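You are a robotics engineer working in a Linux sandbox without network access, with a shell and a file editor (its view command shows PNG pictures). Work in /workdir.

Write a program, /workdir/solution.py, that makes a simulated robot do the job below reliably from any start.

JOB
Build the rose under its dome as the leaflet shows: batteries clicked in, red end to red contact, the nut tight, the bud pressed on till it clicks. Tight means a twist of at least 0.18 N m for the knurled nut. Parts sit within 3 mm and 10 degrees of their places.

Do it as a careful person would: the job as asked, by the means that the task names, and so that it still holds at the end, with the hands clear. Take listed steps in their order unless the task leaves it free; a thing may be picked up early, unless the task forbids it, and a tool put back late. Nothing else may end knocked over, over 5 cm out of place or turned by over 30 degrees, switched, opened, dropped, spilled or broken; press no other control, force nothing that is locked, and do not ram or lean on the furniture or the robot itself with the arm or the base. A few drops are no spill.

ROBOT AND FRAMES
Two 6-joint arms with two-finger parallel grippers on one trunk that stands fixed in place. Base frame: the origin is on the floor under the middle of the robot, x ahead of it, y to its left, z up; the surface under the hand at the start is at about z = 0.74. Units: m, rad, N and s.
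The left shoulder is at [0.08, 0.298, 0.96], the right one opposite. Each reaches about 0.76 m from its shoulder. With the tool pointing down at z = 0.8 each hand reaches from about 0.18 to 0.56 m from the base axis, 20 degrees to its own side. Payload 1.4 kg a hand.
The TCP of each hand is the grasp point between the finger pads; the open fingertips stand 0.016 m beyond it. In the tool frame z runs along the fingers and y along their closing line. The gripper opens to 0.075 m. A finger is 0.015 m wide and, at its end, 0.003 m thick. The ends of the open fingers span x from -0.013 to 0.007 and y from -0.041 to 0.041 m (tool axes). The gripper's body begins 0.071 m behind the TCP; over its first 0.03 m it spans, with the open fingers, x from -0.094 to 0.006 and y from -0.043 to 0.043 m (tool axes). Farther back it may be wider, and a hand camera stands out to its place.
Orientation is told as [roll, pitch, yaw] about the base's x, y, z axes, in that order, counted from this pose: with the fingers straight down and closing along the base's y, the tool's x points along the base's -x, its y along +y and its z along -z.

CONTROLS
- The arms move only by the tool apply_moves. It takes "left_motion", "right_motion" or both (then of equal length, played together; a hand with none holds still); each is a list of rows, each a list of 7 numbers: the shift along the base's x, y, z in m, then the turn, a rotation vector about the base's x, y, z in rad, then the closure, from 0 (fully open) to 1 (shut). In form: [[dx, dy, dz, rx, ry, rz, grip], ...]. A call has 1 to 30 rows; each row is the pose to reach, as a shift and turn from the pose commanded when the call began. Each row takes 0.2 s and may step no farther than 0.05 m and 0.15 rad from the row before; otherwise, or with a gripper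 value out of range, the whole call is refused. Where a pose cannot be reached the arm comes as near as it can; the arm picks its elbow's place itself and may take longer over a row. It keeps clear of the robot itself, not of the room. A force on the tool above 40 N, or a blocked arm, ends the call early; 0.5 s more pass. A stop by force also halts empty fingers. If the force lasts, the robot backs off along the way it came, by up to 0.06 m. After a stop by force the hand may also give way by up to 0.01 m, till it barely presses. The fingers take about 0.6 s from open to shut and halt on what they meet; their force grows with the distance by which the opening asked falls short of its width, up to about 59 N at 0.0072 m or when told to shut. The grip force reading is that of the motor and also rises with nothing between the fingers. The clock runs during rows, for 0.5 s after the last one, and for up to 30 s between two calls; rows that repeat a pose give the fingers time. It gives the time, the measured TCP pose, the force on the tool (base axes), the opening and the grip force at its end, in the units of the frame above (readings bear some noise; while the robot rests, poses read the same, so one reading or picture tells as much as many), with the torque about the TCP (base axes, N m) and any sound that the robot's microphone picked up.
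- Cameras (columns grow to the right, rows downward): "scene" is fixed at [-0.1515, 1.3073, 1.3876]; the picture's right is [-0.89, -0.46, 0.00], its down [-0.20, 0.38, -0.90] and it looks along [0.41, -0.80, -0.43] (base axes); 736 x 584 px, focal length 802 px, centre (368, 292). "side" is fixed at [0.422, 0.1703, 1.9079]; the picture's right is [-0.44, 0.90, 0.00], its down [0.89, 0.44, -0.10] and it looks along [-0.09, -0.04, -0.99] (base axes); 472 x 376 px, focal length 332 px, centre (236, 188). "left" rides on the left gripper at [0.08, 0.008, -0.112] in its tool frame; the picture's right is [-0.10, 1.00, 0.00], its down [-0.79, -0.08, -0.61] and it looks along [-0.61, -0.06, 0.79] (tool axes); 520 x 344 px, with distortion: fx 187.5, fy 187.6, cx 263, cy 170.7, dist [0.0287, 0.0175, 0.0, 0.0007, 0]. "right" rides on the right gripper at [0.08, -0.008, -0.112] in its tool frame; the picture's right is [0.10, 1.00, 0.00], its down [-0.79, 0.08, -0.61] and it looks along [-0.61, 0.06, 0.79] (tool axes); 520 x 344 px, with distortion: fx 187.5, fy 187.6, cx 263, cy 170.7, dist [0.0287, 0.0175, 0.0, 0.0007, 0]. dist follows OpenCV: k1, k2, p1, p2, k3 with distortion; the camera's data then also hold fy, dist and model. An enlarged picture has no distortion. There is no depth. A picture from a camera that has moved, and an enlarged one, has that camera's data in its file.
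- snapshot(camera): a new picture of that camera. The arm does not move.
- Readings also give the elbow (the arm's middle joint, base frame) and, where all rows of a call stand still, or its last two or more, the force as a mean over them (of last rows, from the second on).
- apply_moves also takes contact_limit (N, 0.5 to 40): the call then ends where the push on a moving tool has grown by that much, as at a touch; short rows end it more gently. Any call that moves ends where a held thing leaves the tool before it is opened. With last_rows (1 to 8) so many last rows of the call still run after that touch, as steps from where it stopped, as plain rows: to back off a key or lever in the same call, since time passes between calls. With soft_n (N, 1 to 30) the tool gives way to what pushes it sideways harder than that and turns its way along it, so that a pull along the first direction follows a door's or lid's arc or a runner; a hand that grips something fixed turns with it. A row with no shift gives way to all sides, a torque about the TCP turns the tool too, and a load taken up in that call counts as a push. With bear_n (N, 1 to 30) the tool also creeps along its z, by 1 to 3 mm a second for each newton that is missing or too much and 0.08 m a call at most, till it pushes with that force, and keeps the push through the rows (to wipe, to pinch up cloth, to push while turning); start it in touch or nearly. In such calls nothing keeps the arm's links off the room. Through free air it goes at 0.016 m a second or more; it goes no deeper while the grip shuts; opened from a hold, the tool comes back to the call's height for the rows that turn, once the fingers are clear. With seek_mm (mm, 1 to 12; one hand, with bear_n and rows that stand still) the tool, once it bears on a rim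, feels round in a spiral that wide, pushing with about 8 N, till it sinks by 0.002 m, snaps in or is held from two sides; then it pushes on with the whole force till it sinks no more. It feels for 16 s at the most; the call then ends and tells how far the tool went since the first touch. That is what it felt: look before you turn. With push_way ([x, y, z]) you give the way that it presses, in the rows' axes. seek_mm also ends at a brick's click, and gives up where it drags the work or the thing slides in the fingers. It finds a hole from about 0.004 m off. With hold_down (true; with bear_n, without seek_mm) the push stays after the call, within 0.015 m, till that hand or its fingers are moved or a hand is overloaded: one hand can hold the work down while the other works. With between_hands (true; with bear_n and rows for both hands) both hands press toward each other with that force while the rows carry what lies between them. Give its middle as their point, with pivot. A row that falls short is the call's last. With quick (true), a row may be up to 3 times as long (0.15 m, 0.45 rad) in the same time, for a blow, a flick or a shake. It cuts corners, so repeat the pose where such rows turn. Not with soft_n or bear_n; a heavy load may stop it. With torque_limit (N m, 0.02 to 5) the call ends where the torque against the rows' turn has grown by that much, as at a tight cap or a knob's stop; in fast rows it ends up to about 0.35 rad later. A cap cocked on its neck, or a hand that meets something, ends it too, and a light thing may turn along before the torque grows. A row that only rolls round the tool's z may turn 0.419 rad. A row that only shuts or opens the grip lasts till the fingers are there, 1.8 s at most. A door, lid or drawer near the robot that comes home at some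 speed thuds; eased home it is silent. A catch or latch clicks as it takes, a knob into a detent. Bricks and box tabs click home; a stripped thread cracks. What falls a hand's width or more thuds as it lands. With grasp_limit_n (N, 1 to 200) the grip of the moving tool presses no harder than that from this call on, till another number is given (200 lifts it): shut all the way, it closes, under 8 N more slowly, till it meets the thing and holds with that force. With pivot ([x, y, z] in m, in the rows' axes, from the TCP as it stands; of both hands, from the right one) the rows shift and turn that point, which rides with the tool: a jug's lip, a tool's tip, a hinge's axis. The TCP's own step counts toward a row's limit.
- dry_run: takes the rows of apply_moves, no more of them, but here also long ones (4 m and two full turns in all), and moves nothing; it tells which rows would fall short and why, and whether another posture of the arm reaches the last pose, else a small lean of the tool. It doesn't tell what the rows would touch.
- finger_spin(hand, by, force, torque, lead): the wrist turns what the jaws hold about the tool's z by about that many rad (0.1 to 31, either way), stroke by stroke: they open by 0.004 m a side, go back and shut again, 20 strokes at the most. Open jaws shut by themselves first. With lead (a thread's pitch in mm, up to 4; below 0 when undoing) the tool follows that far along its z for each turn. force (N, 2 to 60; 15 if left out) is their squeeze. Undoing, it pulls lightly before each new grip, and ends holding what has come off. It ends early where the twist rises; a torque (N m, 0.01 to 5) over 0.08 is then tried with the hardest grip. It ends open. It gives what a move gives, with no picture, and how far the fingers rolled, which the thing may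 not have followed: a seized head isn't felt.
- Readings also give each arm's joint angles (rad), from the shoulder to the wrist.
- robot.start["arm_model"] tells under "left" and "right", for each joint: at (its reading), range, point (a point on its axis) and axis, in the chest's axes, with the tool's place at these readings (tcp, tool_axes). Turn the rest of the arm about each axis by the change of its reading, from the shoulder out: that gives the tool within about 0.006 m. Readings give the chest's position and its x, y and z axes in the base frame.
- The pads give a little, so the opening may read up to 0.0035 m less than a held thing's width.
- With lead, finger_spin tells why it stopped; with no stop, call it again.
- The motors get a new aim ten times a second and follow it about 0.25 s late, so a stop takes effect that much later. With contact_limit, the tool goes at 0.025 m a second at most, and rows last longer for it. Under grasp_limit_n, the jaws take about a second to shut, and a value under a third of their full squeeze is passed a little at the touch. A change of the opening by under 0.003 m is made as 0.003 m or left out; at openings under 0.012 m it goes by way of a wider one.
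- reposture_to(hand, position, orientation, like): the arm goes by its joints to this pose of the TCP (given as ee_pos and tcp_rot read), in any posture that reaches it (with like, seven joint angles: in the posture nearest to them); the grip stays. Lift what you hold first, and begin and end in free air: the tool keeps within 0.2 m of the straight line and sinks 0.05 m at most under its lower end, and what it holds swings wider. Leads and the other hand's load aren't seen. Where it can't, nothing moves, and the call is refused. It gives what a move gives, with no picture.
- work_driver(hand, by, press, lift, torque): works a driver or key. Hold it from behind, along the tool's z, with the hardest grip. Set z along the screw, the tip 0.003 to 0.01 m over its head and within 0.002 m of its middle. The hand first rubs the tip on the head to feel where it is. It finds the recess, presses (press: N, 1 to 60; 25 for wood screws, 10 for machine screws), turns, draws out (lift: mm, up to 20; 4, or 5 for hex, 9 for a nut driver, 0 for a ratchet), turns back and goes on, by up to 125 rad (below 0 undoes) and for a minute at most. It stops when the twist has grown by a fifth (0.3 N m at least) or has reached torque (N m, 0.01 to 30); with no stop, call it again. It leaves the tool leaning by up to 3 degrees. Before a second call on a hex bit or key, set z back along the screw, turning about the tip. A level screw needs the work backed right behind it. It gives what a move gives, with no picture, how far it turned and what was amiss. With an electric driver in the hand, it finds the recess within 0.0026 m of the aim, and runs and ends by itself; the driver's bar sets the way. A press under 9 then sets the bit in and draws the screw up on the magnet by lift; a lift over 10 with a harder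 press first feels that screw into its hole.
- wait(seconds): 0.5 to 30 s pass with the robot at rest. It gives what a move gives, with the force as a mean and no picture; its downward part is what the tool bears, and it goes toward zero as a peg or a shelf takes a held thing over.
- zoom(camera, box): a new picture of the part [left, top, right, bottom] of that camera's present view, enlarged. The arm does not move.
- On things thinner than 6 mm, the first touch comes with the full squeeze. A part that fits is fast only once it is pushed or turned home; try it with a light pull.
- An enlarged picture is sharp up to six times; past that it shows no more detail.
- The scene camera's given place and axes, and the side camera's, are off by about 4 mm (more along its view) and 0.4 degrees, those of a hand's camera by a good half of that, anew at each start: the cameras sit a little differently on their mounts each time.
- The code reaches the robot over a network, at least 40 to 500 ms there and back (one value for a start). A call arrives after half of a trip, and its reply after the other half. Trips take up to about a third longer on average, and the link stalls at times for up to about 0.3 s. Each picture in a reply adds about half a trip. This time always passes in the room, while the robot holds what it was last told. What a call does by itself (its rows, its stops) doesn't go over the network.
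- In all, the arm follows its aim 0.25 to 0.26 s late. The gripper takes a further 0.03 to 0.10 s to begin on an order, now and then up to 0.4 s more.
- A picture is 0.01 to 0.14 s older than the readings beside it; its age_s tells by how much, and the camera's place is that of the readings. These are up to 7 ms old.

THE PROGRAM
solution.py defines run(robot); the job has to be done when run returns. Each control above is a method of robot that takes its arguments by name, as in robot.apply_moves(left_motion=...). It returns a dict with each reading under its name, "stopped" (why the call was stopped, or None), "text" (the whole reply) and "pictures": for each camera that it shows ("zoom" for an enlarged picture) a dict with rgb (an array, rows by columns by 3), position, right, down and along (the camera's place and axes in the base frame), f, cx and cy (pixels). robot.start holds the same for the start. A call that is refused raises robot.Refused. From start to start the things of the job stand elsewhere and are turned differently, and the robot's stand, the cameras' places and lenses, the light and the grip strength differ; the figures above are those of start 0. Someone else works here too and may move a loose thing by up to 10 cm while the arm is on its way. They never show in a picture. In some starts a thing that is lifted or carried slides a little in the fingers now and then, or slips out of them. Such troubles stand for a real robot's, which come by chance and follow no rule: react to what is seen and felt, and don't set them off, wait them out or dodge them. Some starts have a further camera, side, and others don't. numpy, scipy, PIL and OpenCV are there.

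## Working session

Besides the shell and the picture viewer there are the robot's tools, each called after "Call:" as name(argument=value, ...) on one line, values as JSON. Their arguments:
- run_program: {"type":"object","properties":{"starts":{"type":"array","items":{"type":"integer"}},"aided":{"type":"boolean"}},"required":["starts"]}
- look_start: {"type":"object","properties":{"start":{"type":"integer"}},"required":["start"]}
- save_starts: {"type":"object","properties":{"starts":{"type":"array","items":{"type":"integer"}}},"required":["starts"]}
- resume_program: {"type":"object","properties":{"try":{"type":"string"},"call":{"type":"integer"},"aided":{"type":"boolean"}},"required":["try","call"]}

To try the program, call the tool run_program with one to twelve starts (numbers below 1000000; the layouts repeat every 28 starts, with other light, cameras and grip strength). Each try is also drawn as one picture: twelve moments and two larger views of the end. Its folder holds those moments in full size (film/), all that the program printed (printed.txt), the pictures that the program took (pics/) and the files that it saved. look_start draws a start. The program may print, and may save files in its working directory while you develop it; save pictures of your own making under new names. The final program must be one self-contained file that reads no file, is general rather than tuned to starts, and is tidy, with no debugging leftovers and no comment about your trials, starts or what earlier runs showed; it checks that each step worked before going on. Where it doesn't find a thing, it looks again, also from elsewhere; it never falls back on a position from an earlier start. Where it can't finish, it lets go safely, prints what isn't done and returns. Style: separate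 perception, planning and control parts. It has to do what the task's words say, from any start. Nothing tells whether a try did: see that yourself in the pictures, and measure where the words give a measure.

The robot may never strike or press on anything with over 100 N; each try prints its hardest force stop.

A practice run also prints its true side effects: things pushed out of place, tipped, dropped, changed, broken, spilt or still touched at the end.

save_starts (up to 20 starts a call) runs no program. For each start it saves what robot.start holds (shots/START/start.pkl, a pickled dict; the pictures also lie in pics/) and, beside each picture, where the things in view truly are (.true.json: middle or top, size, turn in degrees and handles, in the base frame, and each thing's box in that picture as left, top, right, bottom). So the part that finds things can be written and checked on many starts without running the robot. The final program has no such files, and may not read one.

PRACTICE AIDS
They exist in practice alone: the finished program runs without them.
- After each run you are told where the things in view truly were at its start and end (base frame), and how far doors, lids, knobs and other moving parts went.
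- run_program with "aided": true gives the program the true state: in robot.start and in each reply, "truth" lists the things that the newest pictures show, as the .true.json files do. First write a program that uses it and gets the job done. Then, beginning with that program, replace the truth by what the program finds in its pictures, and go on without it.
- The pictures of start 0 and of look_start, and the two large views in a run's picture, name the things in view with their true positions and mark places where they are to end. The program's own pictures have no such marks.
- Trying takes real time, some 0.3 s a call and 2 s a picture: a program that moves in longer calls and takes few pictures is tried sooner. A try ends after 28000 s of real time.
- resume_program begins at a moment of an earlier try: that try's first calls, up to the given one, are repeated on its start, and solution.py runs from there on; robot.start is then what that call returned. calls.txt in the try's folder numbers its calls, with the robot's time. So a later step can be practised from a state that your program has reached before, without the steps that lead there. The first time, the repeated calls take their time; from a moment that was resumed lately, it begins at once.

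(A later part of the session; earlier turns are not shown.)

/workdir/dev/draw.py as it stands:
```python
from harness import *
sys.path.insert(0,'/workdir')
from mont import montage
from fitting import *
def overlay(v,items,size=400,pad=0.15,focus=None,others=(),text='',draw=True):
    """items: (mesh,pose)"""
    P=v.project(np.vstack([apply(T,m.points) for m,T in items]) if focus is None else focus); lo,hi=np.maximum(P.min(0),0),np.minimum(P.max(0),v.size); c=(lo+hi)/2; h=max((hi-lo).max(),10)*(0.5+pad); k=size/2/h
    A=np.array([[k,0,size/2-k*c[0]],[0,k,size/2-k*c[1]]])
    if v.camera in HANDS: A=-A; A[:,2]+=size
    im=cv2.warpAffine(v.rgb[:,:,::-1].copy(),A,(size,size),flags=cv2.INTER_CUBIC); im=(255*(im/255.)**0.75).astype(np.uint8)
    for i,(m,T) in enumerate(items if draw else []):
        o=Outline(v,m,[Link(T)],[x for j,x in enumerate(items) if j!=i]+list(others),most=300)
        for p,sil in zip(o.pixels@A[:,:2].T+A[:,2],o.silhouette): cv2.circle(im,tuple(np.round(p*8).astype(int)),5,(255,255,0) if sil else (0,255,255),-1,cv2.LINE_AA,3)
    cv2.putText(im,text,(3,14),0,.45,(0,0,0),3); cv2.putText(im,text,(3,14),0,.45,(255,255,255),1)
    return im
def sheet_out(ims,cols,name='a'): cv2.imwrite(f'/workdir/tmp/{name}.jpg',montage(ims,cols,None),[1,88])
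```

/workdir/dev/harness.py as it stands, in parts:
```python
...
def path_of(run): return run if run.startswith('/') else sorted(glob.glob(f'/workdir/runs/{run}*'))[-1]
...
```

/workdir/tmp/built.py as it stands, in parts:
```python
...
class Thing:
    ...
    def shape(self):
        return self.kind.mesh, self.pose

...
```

View /workdir/tmp/a.jpg

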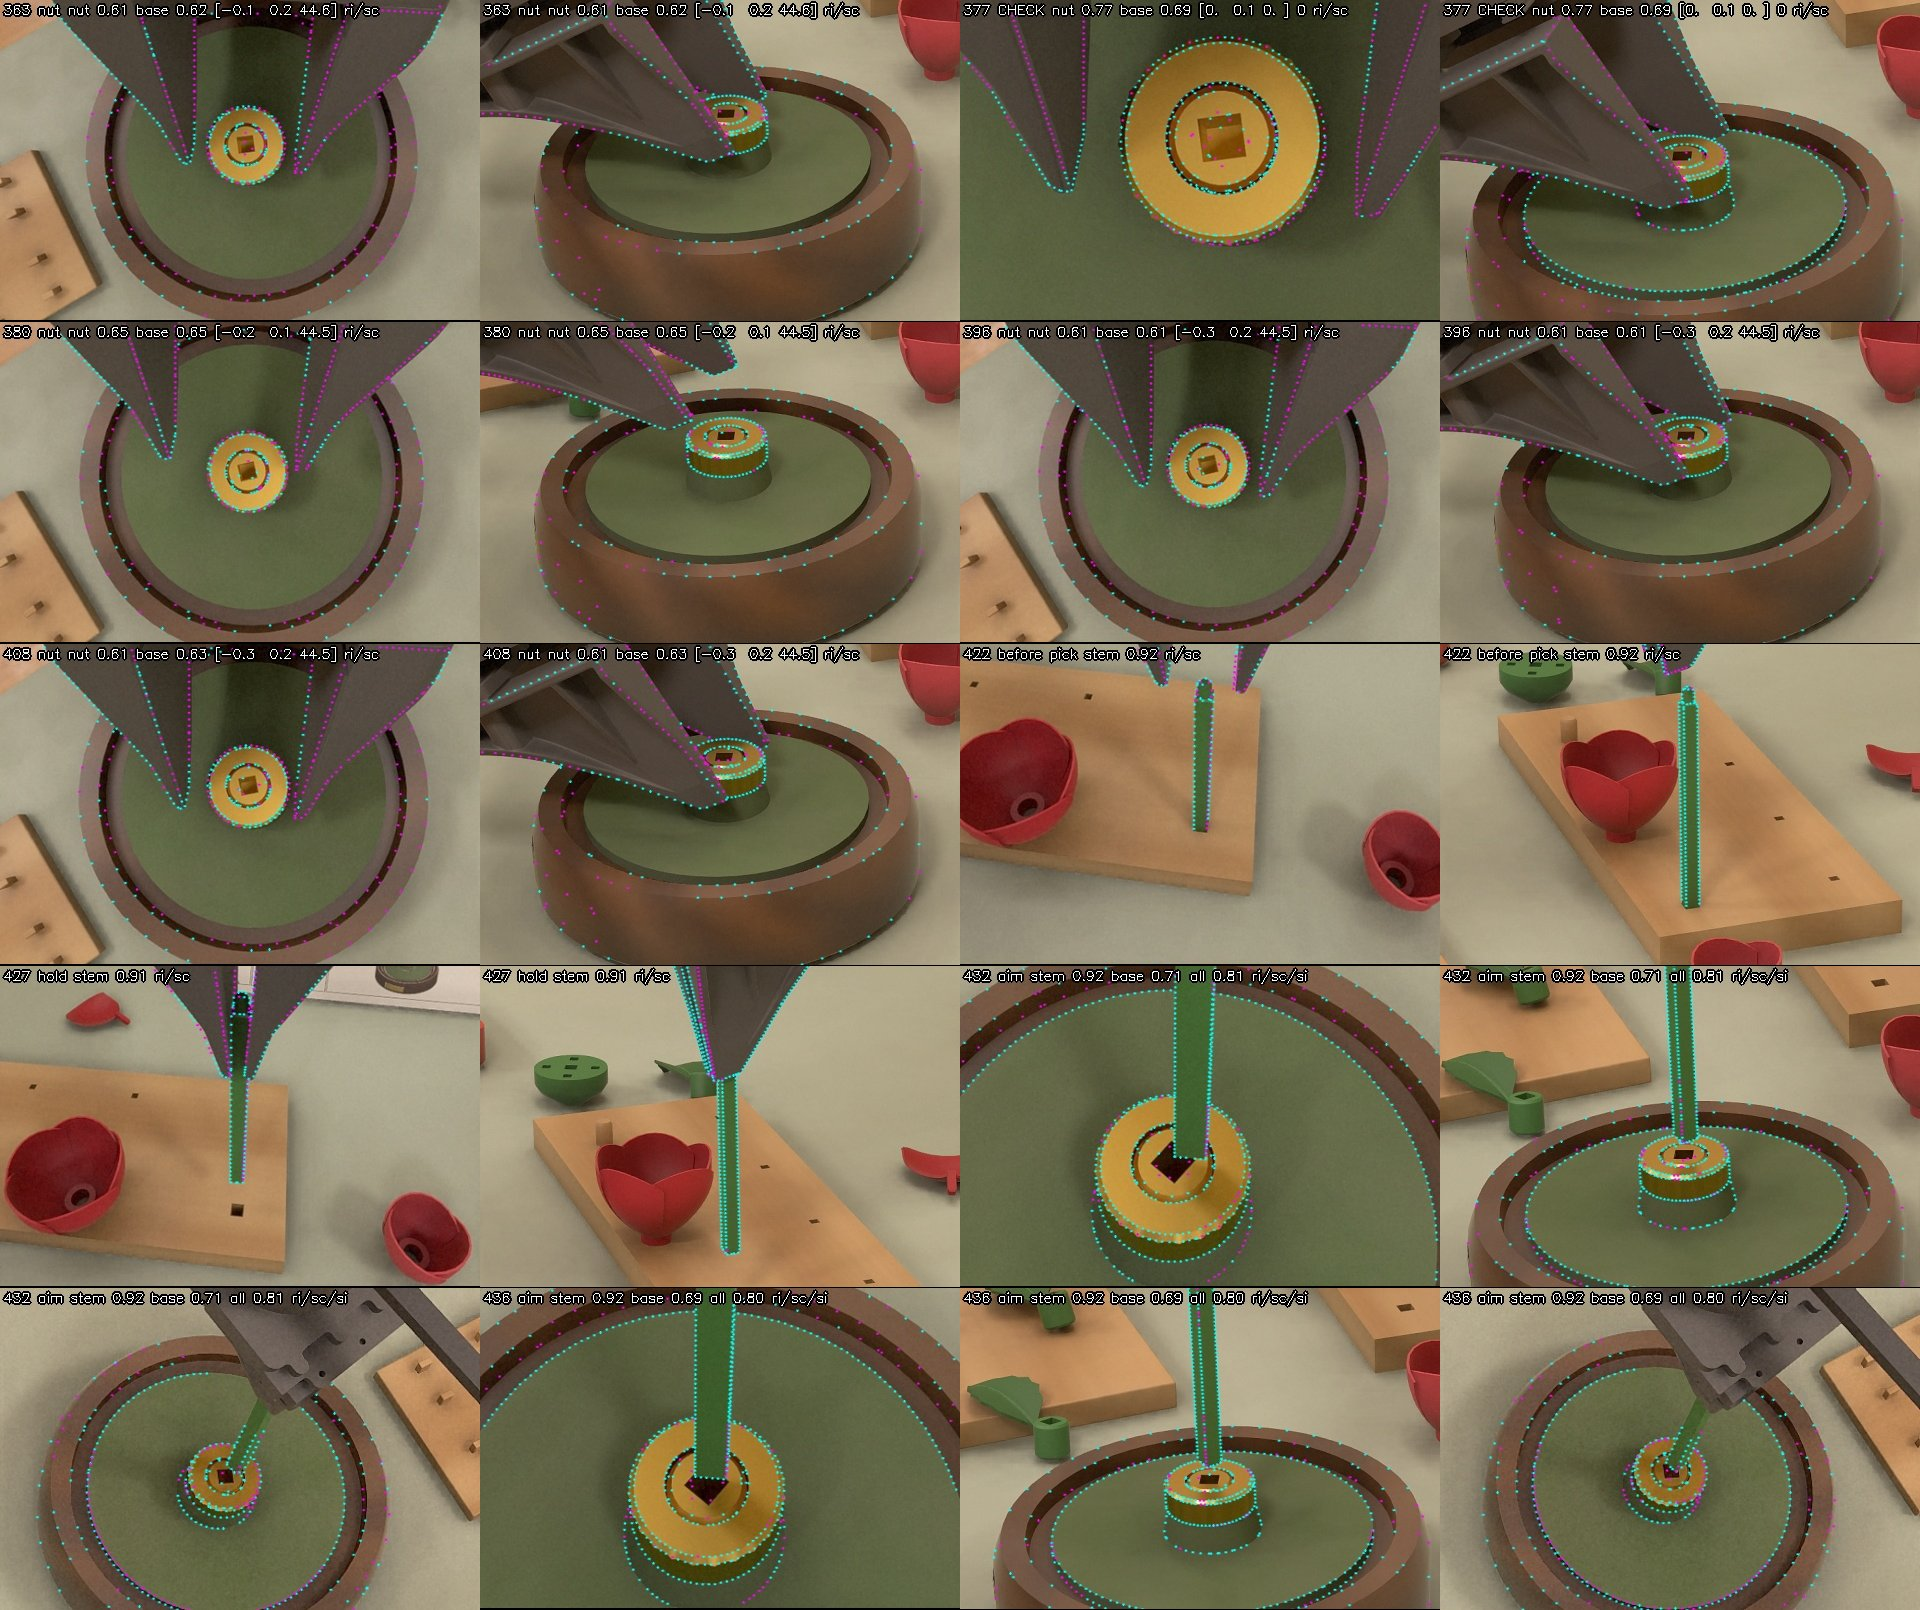

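```bash
cd /workdir/dev; python3 - <<'E'
from draw import *
r=path_of('034_start61'); F=[f for f in sorted(glob.glob(r+'/looks/*_0.jpg')) if 207<=int(os.path.basename(f)[:4])<=410]
ims=[]
for f in F:
    im=cv2.imread(f); h,w=im.shape[:2]; c=cv2.resize(im[h//2-70:h//2+50,w//2-60:w//2+60],(300,300)); cv2.putText(c,os.path.basename(f)[:4],(3,14),0,.5,(255,255,255),1); ims.append(c)
while len(ims)%6: ims.append(ims[0]*0)
cv2.imwrite('/workdir/tmp/a.jpg',np.vstack([np.hstack(ims[i:i+6]) for i in range(0,len(ims),6)]))
E
sed -n 1,45p ../src/shapes.py; for d in ../runs/03[134]*; do echo $(basename $d) $(grep -m1 stroke $d/notes.txt) $(grep -c 'nut nut' $d/notes.txt) $(grep turned $d/notes.txt | awk '{printf "%s:%s ", $3,$5}' | tail -c 150); done
```

```text
import numpy as np
from geometry import *
from meshes import *

# ----------------------------------------------------------------------------
# The shapes of the kit's parts and of the things on the bench, in millimetres.
# Each stands on z = 0 with its axis along z, as it does in the finished rose.
# ----------------------------------------------------------------------------
TABLE_HEIGHT = 0.74
BATTERY_SIDE, BATTERY_HEIGHT = 29, 21
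PETAL_CIRCLE = 13


def at(x=0, y=0, z=0, yaw=0, pitch=0, roll=0):
    """A pose from millimetres and degrees."""
    return pose(np.array([x, y, z]) * MM, rotation(UP * yaw * DEG) @ rotation(Y_AXIS * pitch * DEG)
                @ rotation(X_AXIS * roll * DEG))


def rod(radius, low, high, colour, square=False):
    return lathe([(0, low), (radius, low), (radius, high), (0, high)], colour, 8 if square else 12,
                 square=range(4) if square else ())


def base_shape():
    """The label faces -y and the red contacts stand on the +x side."""
    label = [[(76 * np.sin(angle), -76 * np.cos(angle), z) for angle in np.linspace(-19.2, 19.2, 7) * DEG] for z in (8, 23.6)]
    solids = [lathe([(0, 0), (69, 0), (69, 3.3), (76, 3.3), (76, 28), (73, 36), (64.5, 36), (64.5, 30), (52, 30), (52, 10),
                     (0, 10)], BROWN, 48),
              sheet(np.array(label), 0.7, BRASS),
              lathe([(0, 10), (8, 10), (8, 53), (7, 54), (3.25, 54), (3.25, 27), (0, 27)], BRASS, 24, square=(4, 5))]
    for y in (-BATTERY_SIDE, BATTERY_SIDE):
        for x, colour in ((16, RED), (-16, WHITE)):
            solids.append(block((x - 2.9, y - 7.4, 10), (x + 2.9, y + 7.4, 14), DARK))
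            solids += [block((x - 2.9, y + 7.4 * way, 10), (x + 2.9, y + 10.3 * way, 21.3), DARK) for way in (1, -1)]
            solids.append(block((26.3 * np.sign(x), y - 3.8, 10), (28.1 * np.sign(x), y + 3.8, 26), colour))
    return Mesh(*solids)


def battery_shape():
    """Centred on its middle, the red end up."""
    return Mesh(lathe([(0, -25), (7, -25), (7, 8.8), (7, 23.7), (2.6, 23.7), (2.6, 25.2), (0, 25.2)],
                      [DARK, DARK, RED, RED, WHITE, WHITE], 20))


031_start28 0
031_start29 [213] stroke right 225.0 11.0 6 .02 20:0.01 25:0.01 30:0.00 35:0.01 50:0.01 65:0.01 80:0.03 95:0.04 110:-0.02 125:0.00 140:0.03 155:-0.02 170:-0.02 185:0.09 200:0.29 205:0.54 5:0.55
031_start30 [203] stroke right 240.0 11.0 6 .03 35:0.02 50:0.01 65:0.01 80:0.02 95:0.01 110:0.01 125:-0.02 140:0.00 155:0.02 170:0.02 185:0.25 190:0.36 195:0.30 200:0.23 205:0.41 5:0.38 10:0.40
031_start31 0
033_start32 [194] stroke right 245.0 11.0 8 .03 15:-0.04 20:0.03 25:-0.02 30:-0.01 35:0.02 50:-0.00 65:0.02 80:0.10 95:0.15 5:0.14 10:0.16 15:0.32 20:0.19 25:0.18 30:0.09 35:0.30 5:0.20 10:0.46
033_start33 [206] stroke right 255.0 21.0 3
033_start34 [224] stroke right 230.0 1.0 6 50:0.02 65:-0.00 80:0.05 95:0.02 110:0.05 125:0.02 140:-0.01 155:-0.03 170:0.13 175:0.10 180:0.19 185:0.24 190:0.19 195:0.23 200:0.32 205:0.38 5:0.53
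033_start35 [273] stroke left 220.0 11.0 7 0.04 80:0.06 95:0.01 110:-0.01 125:0.04 140:-0.00 155:0.00 170:0.04 185:0.04 200:0.02 215:0.07 220:0.06 5:0.16 10:0.22 15:0.39 5:0.18 10:0.37 15:0.49
033_start36 [218] stroke right 225.0 1.0 6 25:-0.01 30:-0.01 35:-0.00 50:0.04 65:-0.01 80:0.04 95:0.03 110:0.02 125:0.02 140:-0.01 155:0.03 170:0.05 185:0.18 190:0.29 195:0.37 200:0.53 5:0.45
033_start37 [240] stroke right 220.0 11.0 7 0:-0.03 65:-0.02 80:-0.05 95:-0.03 110:0.00 125:-0.03 140:-0.04 155:-0.03 170:-0.04 185:0.01 200:0.03 215:0.19 220:0.22 5:0.27 10:0.51 5:0.29 10:0.46
034_start41 [221] stroke right 230.0 1.0 6 .01 30:0.02 35:0.01 50:-0.01 65:-0.05 80:0.04 95:0.05 110:0.06 125:0.04 140:0.04 155:-0.01 170:0.09 185:0.31 190:0.37 195:0.40 5:0.18 10:0.32 15:0.44
034_start44 [195] stroke right 230.0 1.0 6 25:-0.00 30:-0.05 35:-0.02 50:-0.01 65:-0.00 80:0.02 95:-0.00 110:0.03 125:0.01 140:0.05 155:0.01 170:0.14 175:0.16 180:0.25 185:0.39 5:0.38 10:0.47
034_start59 [231] stroke right 135.0 61.0 13 5:-0.04 10:0.06 15:-0.01 20:0.04 25:0.07 30:0.04
034_start61 [207] stroke right 260.0 31.0 16 10:-0.00 15:0.10 20:0.18 25:0.22 30:0.20 35:0.16 5:0.20 10:0.37 15:0.16 20:0.17 5:0.17 10:0.18 15:0.17 20:0.19 5:0.38 10:0.23 15:0.28 20:0.32 5:0.41
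034_start63 [252] stroke left 220.0 11.0 7 50:-0.03 65:0.04 80:-0.03 95:-0.01 110:-0.01 125:-0.01 140:0.03 155:0.05 170:-0.02 185:0.02 200:0.03 215:0.22 220:0.26 5:0.35 10:0.53 5:0.32 10:0.58
034_start64 [221] stroke right 225.0 1.0 6 2 20:-0.03 25:0.01 30:-0.00 35:0.05 50:0.00 65:-0.03 80:0.02 95:0.03 110:0.01 125:-0.00 140:0.02 155:0.01 170:-0.01 185:0.02 200:0.22 205:0.43 5:0.45
```

View /workdir/tmp/a.jpg

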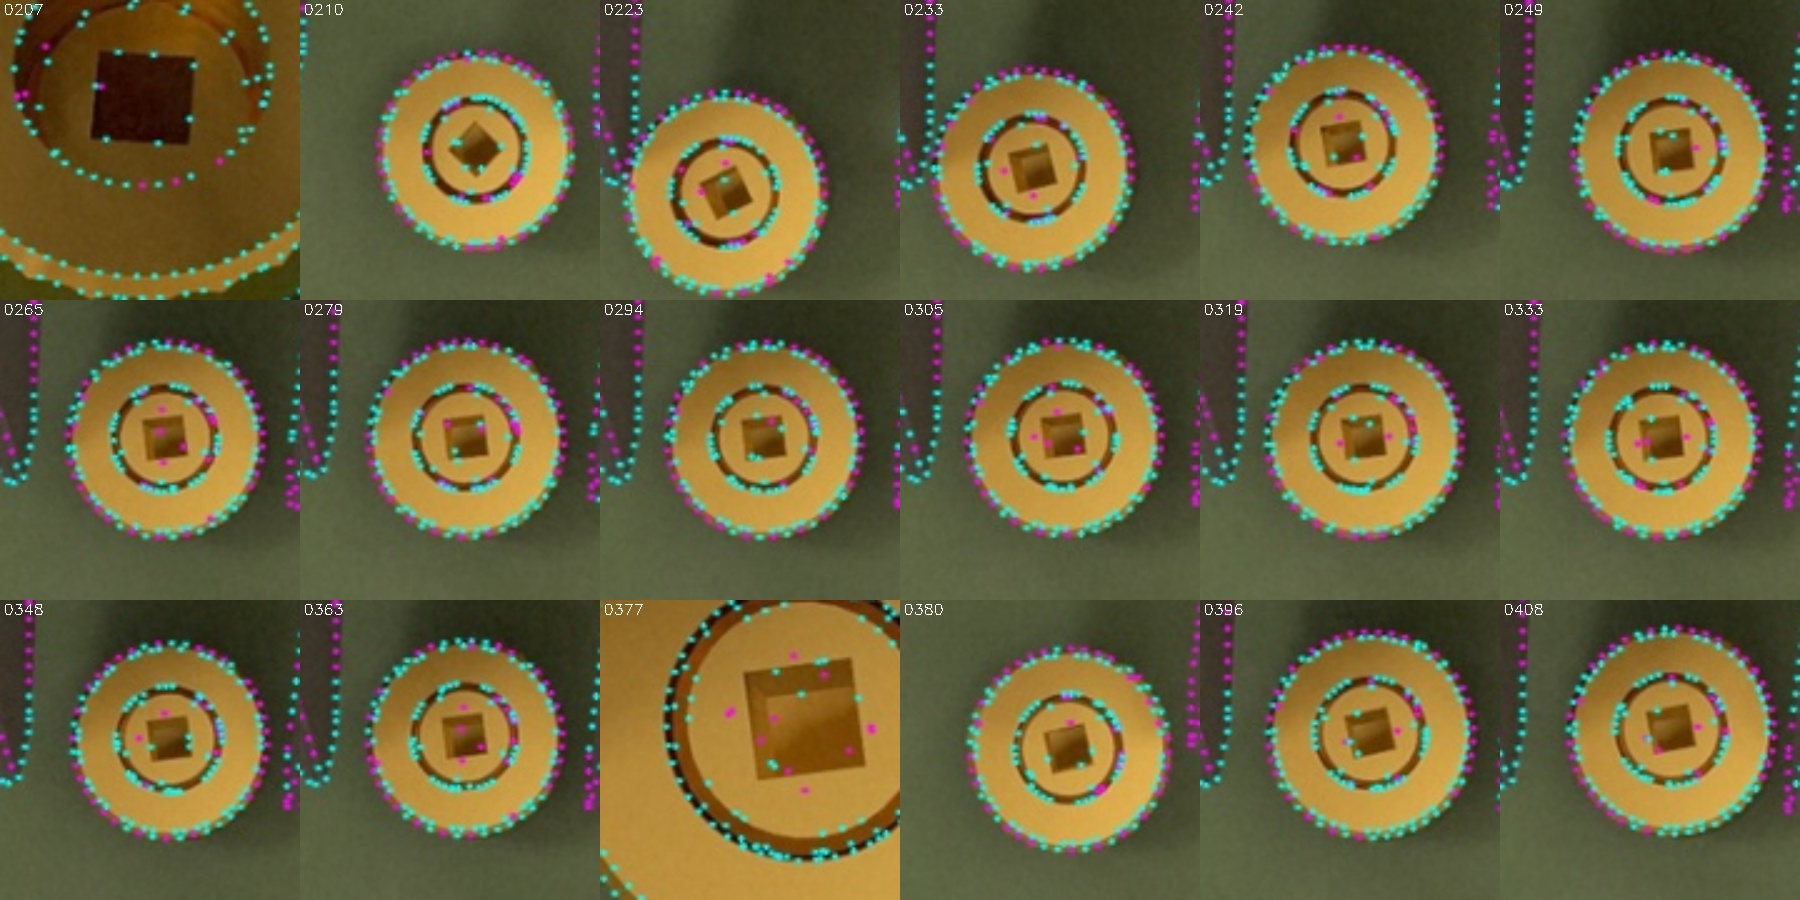

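```bash
cd /workdir; wc -l src/*.py; cat src/screwing.py
```

```text
    89 src/armmodel.py
   222 src/bench.py
   220 src/calibration.py
    74 src/cameras.py
   152 src/collision.py
    54 src/colours.py
   243 src/control.py
   229 src/fitter.py
   179 src/fitting.py
   106 src/geometry.py
   203 src/grasps.py
   264 src/job.py
   100 src/kinematics.py
    56 src/leaflet.py
   104 src/meshes.py
   437 src/planner.py
    51 src/robotshape.py
   131 src/scout.py
   126 src/screwing.py
   164 src/shapes.py
   171 src/sight.py
   243 src/skills.py
   245 src/spotting.py
    69 src/survey.py
   126 src/views.py
  4058 total
import numpy as np
from geometry import *
from kinematics import *
from armmodel import *
from shapes import *
from control import *
from collision import *
from grasps import *
from planner import *
from sight import *
from skills import *

# ----------------------------------------------------------------------------
# Turning the nut down its post.
# ----------------------------------------------------------------------------
SWEEP_STEP = 5
NUT_OPENING, NUT_SEAT, NUT_TRAVEL, NUT_PITCH = np.array([43, 44.6, 4.4, 1.5]) * MM
HOLDING_PUSH, AMPLE_TWIST = 19, 0.38


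def spun(tool, centre, angles):
    """A tool pose turned clockwise about an upright axis by each of these angles."""
    return np.array([pose(centre) @ turn(UP, -angle) @ pose(-centre) @ tool for angle in angles])


class Screwing:
    def __init__(self, hands, nut, base):
        self.hands, self.rig, self.sight, self.nut, self.base = hands, hands.rig, hands.sight, nut, base
        self.friction = 0.0

    def open_ways(self, hand, tools):
        """Which of these poses the hand can take with the fingers open."""
        model = self.rig.arms[hand].model
        obstacles = Obstacles.of([thing.shape for thing in self.hands.bench.things if thing is not self.nut])
        joints = model.solve(tools)
        free = (model.slack(joints) > 0.08) & (model.slack(model.solve(backed(tools, 0.03))) > 0.02)
        if free.any():
            balls = arm_balls(model, joints[free], NUT_OPENING, fine=False)
            free[free] = (obstacles.room(balls, 5 * MM) > 0.5 * MM) & (table_room(balls) > 5 * MM)
        return free

    def best_stroke(self):
        """The hand, the grasp at the start of a stroke and the stroke's angle."""
        strokes, angles = [], np.arange(0, 360, SWEEP_STEP) * DEG
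        upright = pose(self.nut.pose[:3, 3])
        for hand in HANDS:
            for grasp in across_axis(NUT, 31, [(7.5, 5)], range(-60, 61, 10)):
                tools = spun(upright @ grasp.pose, self.nut.middle, angles)
                free = np.tile(self.open_ways(hand, tools), 2)
                lengths = [np.argmin(np.r_[free[first:], False]) - 1 for first in range(len(angles))]
                strokes.append((hand, inverse(upright) @ tools[np.argmax(lengths)], max(lengths) * SWEEP_STEP * DEG))
        return max(strokes, key=lambda stroke: stroke[2] - 0.5 * stroke[1][2, 2])

    def look(self, hand):
        views = self.sight.pictures(hand, marks_on(self.nut), box(self.base.middle, 0.08))
        look = self.sight.anchor(views, {self.base: STANDING, self.nut: spread([0.25 * MM, 0.25 * MM, 2 * MM], [DEG, DEG, 1e-4])})
        note("nut", look, self.nut, self.base, look.links[self.nut].pose[:3, 3])  # dev
        if look.agreement(self.nut) < 0.4:
            raise Trouble("the nut is not seen on its post")
        return look.adopt()

    def twist(self, arm):
        """The torque with which the nut resists being turned clockwise, less what the joints' friction adds."""
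        lever = arm.pose[:3, 3] - self.nut.middle
        return self.rig.reply[arm.hand + "_torque"][2] + np.cross(lever, self.rig.reply[arm.hand + "_force"])[2] - self.friction

    def idle(self, arm, start, stroke):
        """Learns what twist is read while the open fingers go round the nut."""
        twists = []
        for angle in np.array([1, 2, 3]) / 3 * min(stroke, 36 * DEG):
            self.swing(arm, start, [angle], 0)
            twists.append(self.twist(arm))
        note("idle", *["%.2f" % twist for twist in twists])  # dev
        self.friction = max(np.mean(twists), 0.04)
        self.swing(arm, start, np.linspace(angle, 0, 9), 0)

    def swing(self, arm, start, angles, push):
        """Takes the tool through these turns from the start, pushing down with this force."""
        path = arm.paced(arm.model.solve(spun(start, self.nut.middle, angles)), 1.0)
        self.rig.play({arm.hand: arm.commands(path, -push * UP)})

    def tighten(self, arm, stroke):
        """Turns in small steps while the push keeps the base from spinning; gives the angle and the greatest twist."""
        start, done, twists = arm.pose, 0.0, [0.0]
        self.rig.play({arm.hand: arm.commands([arm.joints] * 4, np.linspace(0.25, 1, 4)[:, None] * -HOLDING_PUSH * UP)})
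        while done < stroke and max(twists) < AMPLE_TWIST:
            step = min((15 if done > 30 * DEG and max(twists) < 0.1 else 5) * DEG, stroke - done + 1e-6)
            tools = spun(start, self.nut.middle, done + step * np.array([0.5, 1, 1]))
            self.rig.play({arm.hand: arm.commands(arm.model.solve(tools), -HOLDING_PUSH * UP)})
            done += step
            twists.append(self.twist(arm))
            slide = difference(arm.pose, tools[-1])[:3]
            note("turned %.0f twist %.2f" % (done / DEG, twists[-1]), slide, arm.width)  # dev
            if np.linalg.norm(slide) > 6 * MM or sum(twist > 0.15 for twist in twists) > 9:
                break
        self.rig.play({arm.hand: arm.commands([arm.joints] * 3, np.array([[0.6], [0.3], [0]]) * -HOLDING_PUSH * UP)})
        return done, max(twists)

    def run(self):
        """Runs the nut down stroke by stroke, until it has withstood enough twist in more than one grip."""
        hand, grasp, stroke = self.best_stroke()
        note("stroke", hand, stroke / DEG, np.arccos(-grasp[2, 2]) / DEG + 1)  # dev
        if stroke < 15 * DEG:
            raise Trouble("no hand can turn the nut")
        arm, twists, free = self.rig.arms[hand], [], NUT_TRAVEL
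        self.hands.reach(hand, backed(pose(self.nut.pose[:3, 3]) @ grasp, 0.03), NUT_OPENING)
        for _ in range(int(12 * np.pi / stroke) + 5):
            goal = self.look(hand).correction(arm) @ pose(self.nut.pose[:3, 3]) @ grasp
            self.rig.glide(hand, goal)
            if not self.friction:
                self.idle(arm, goal, stroke)
            self.rig.trim(hand, goal, FINGERTIP * UP, 1.5 * MM)
            self.rig.shut(hand)
            done = min(stroke, (min(free, self.nut.local[2, 3] - NUT_SEAT) - 0.6 * MM) / NUT_PITCH * 2 * np.pi)
            if done > stroke / 2:
                free -= done * NUT_PITCH / (2 * np.pi)
                self.swing(arm, arm.pose, np.linspace(0, done, 40)[1:], 4)
                note("swung %.0f twist %.2f" % (done / DEG, self.twist(arm)))  # dev
            else:
                done, twist = self.tighten(arm, stroke)
                twists.append(twist)
            self.rig.open_to(hand, NUT_OPENING)
            if sum(twist > 0.27 for twist in twists) >= 2 or sum(twist > 0.2 for twist in twists) >= 4:
                return self.hands.let_go(hand, self.nut, NUT_OPENING)
            self.swing(arm, goal, np.linspace(done, 0, 40), 0)
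        raise Trouble("the nut does not get tight")
```

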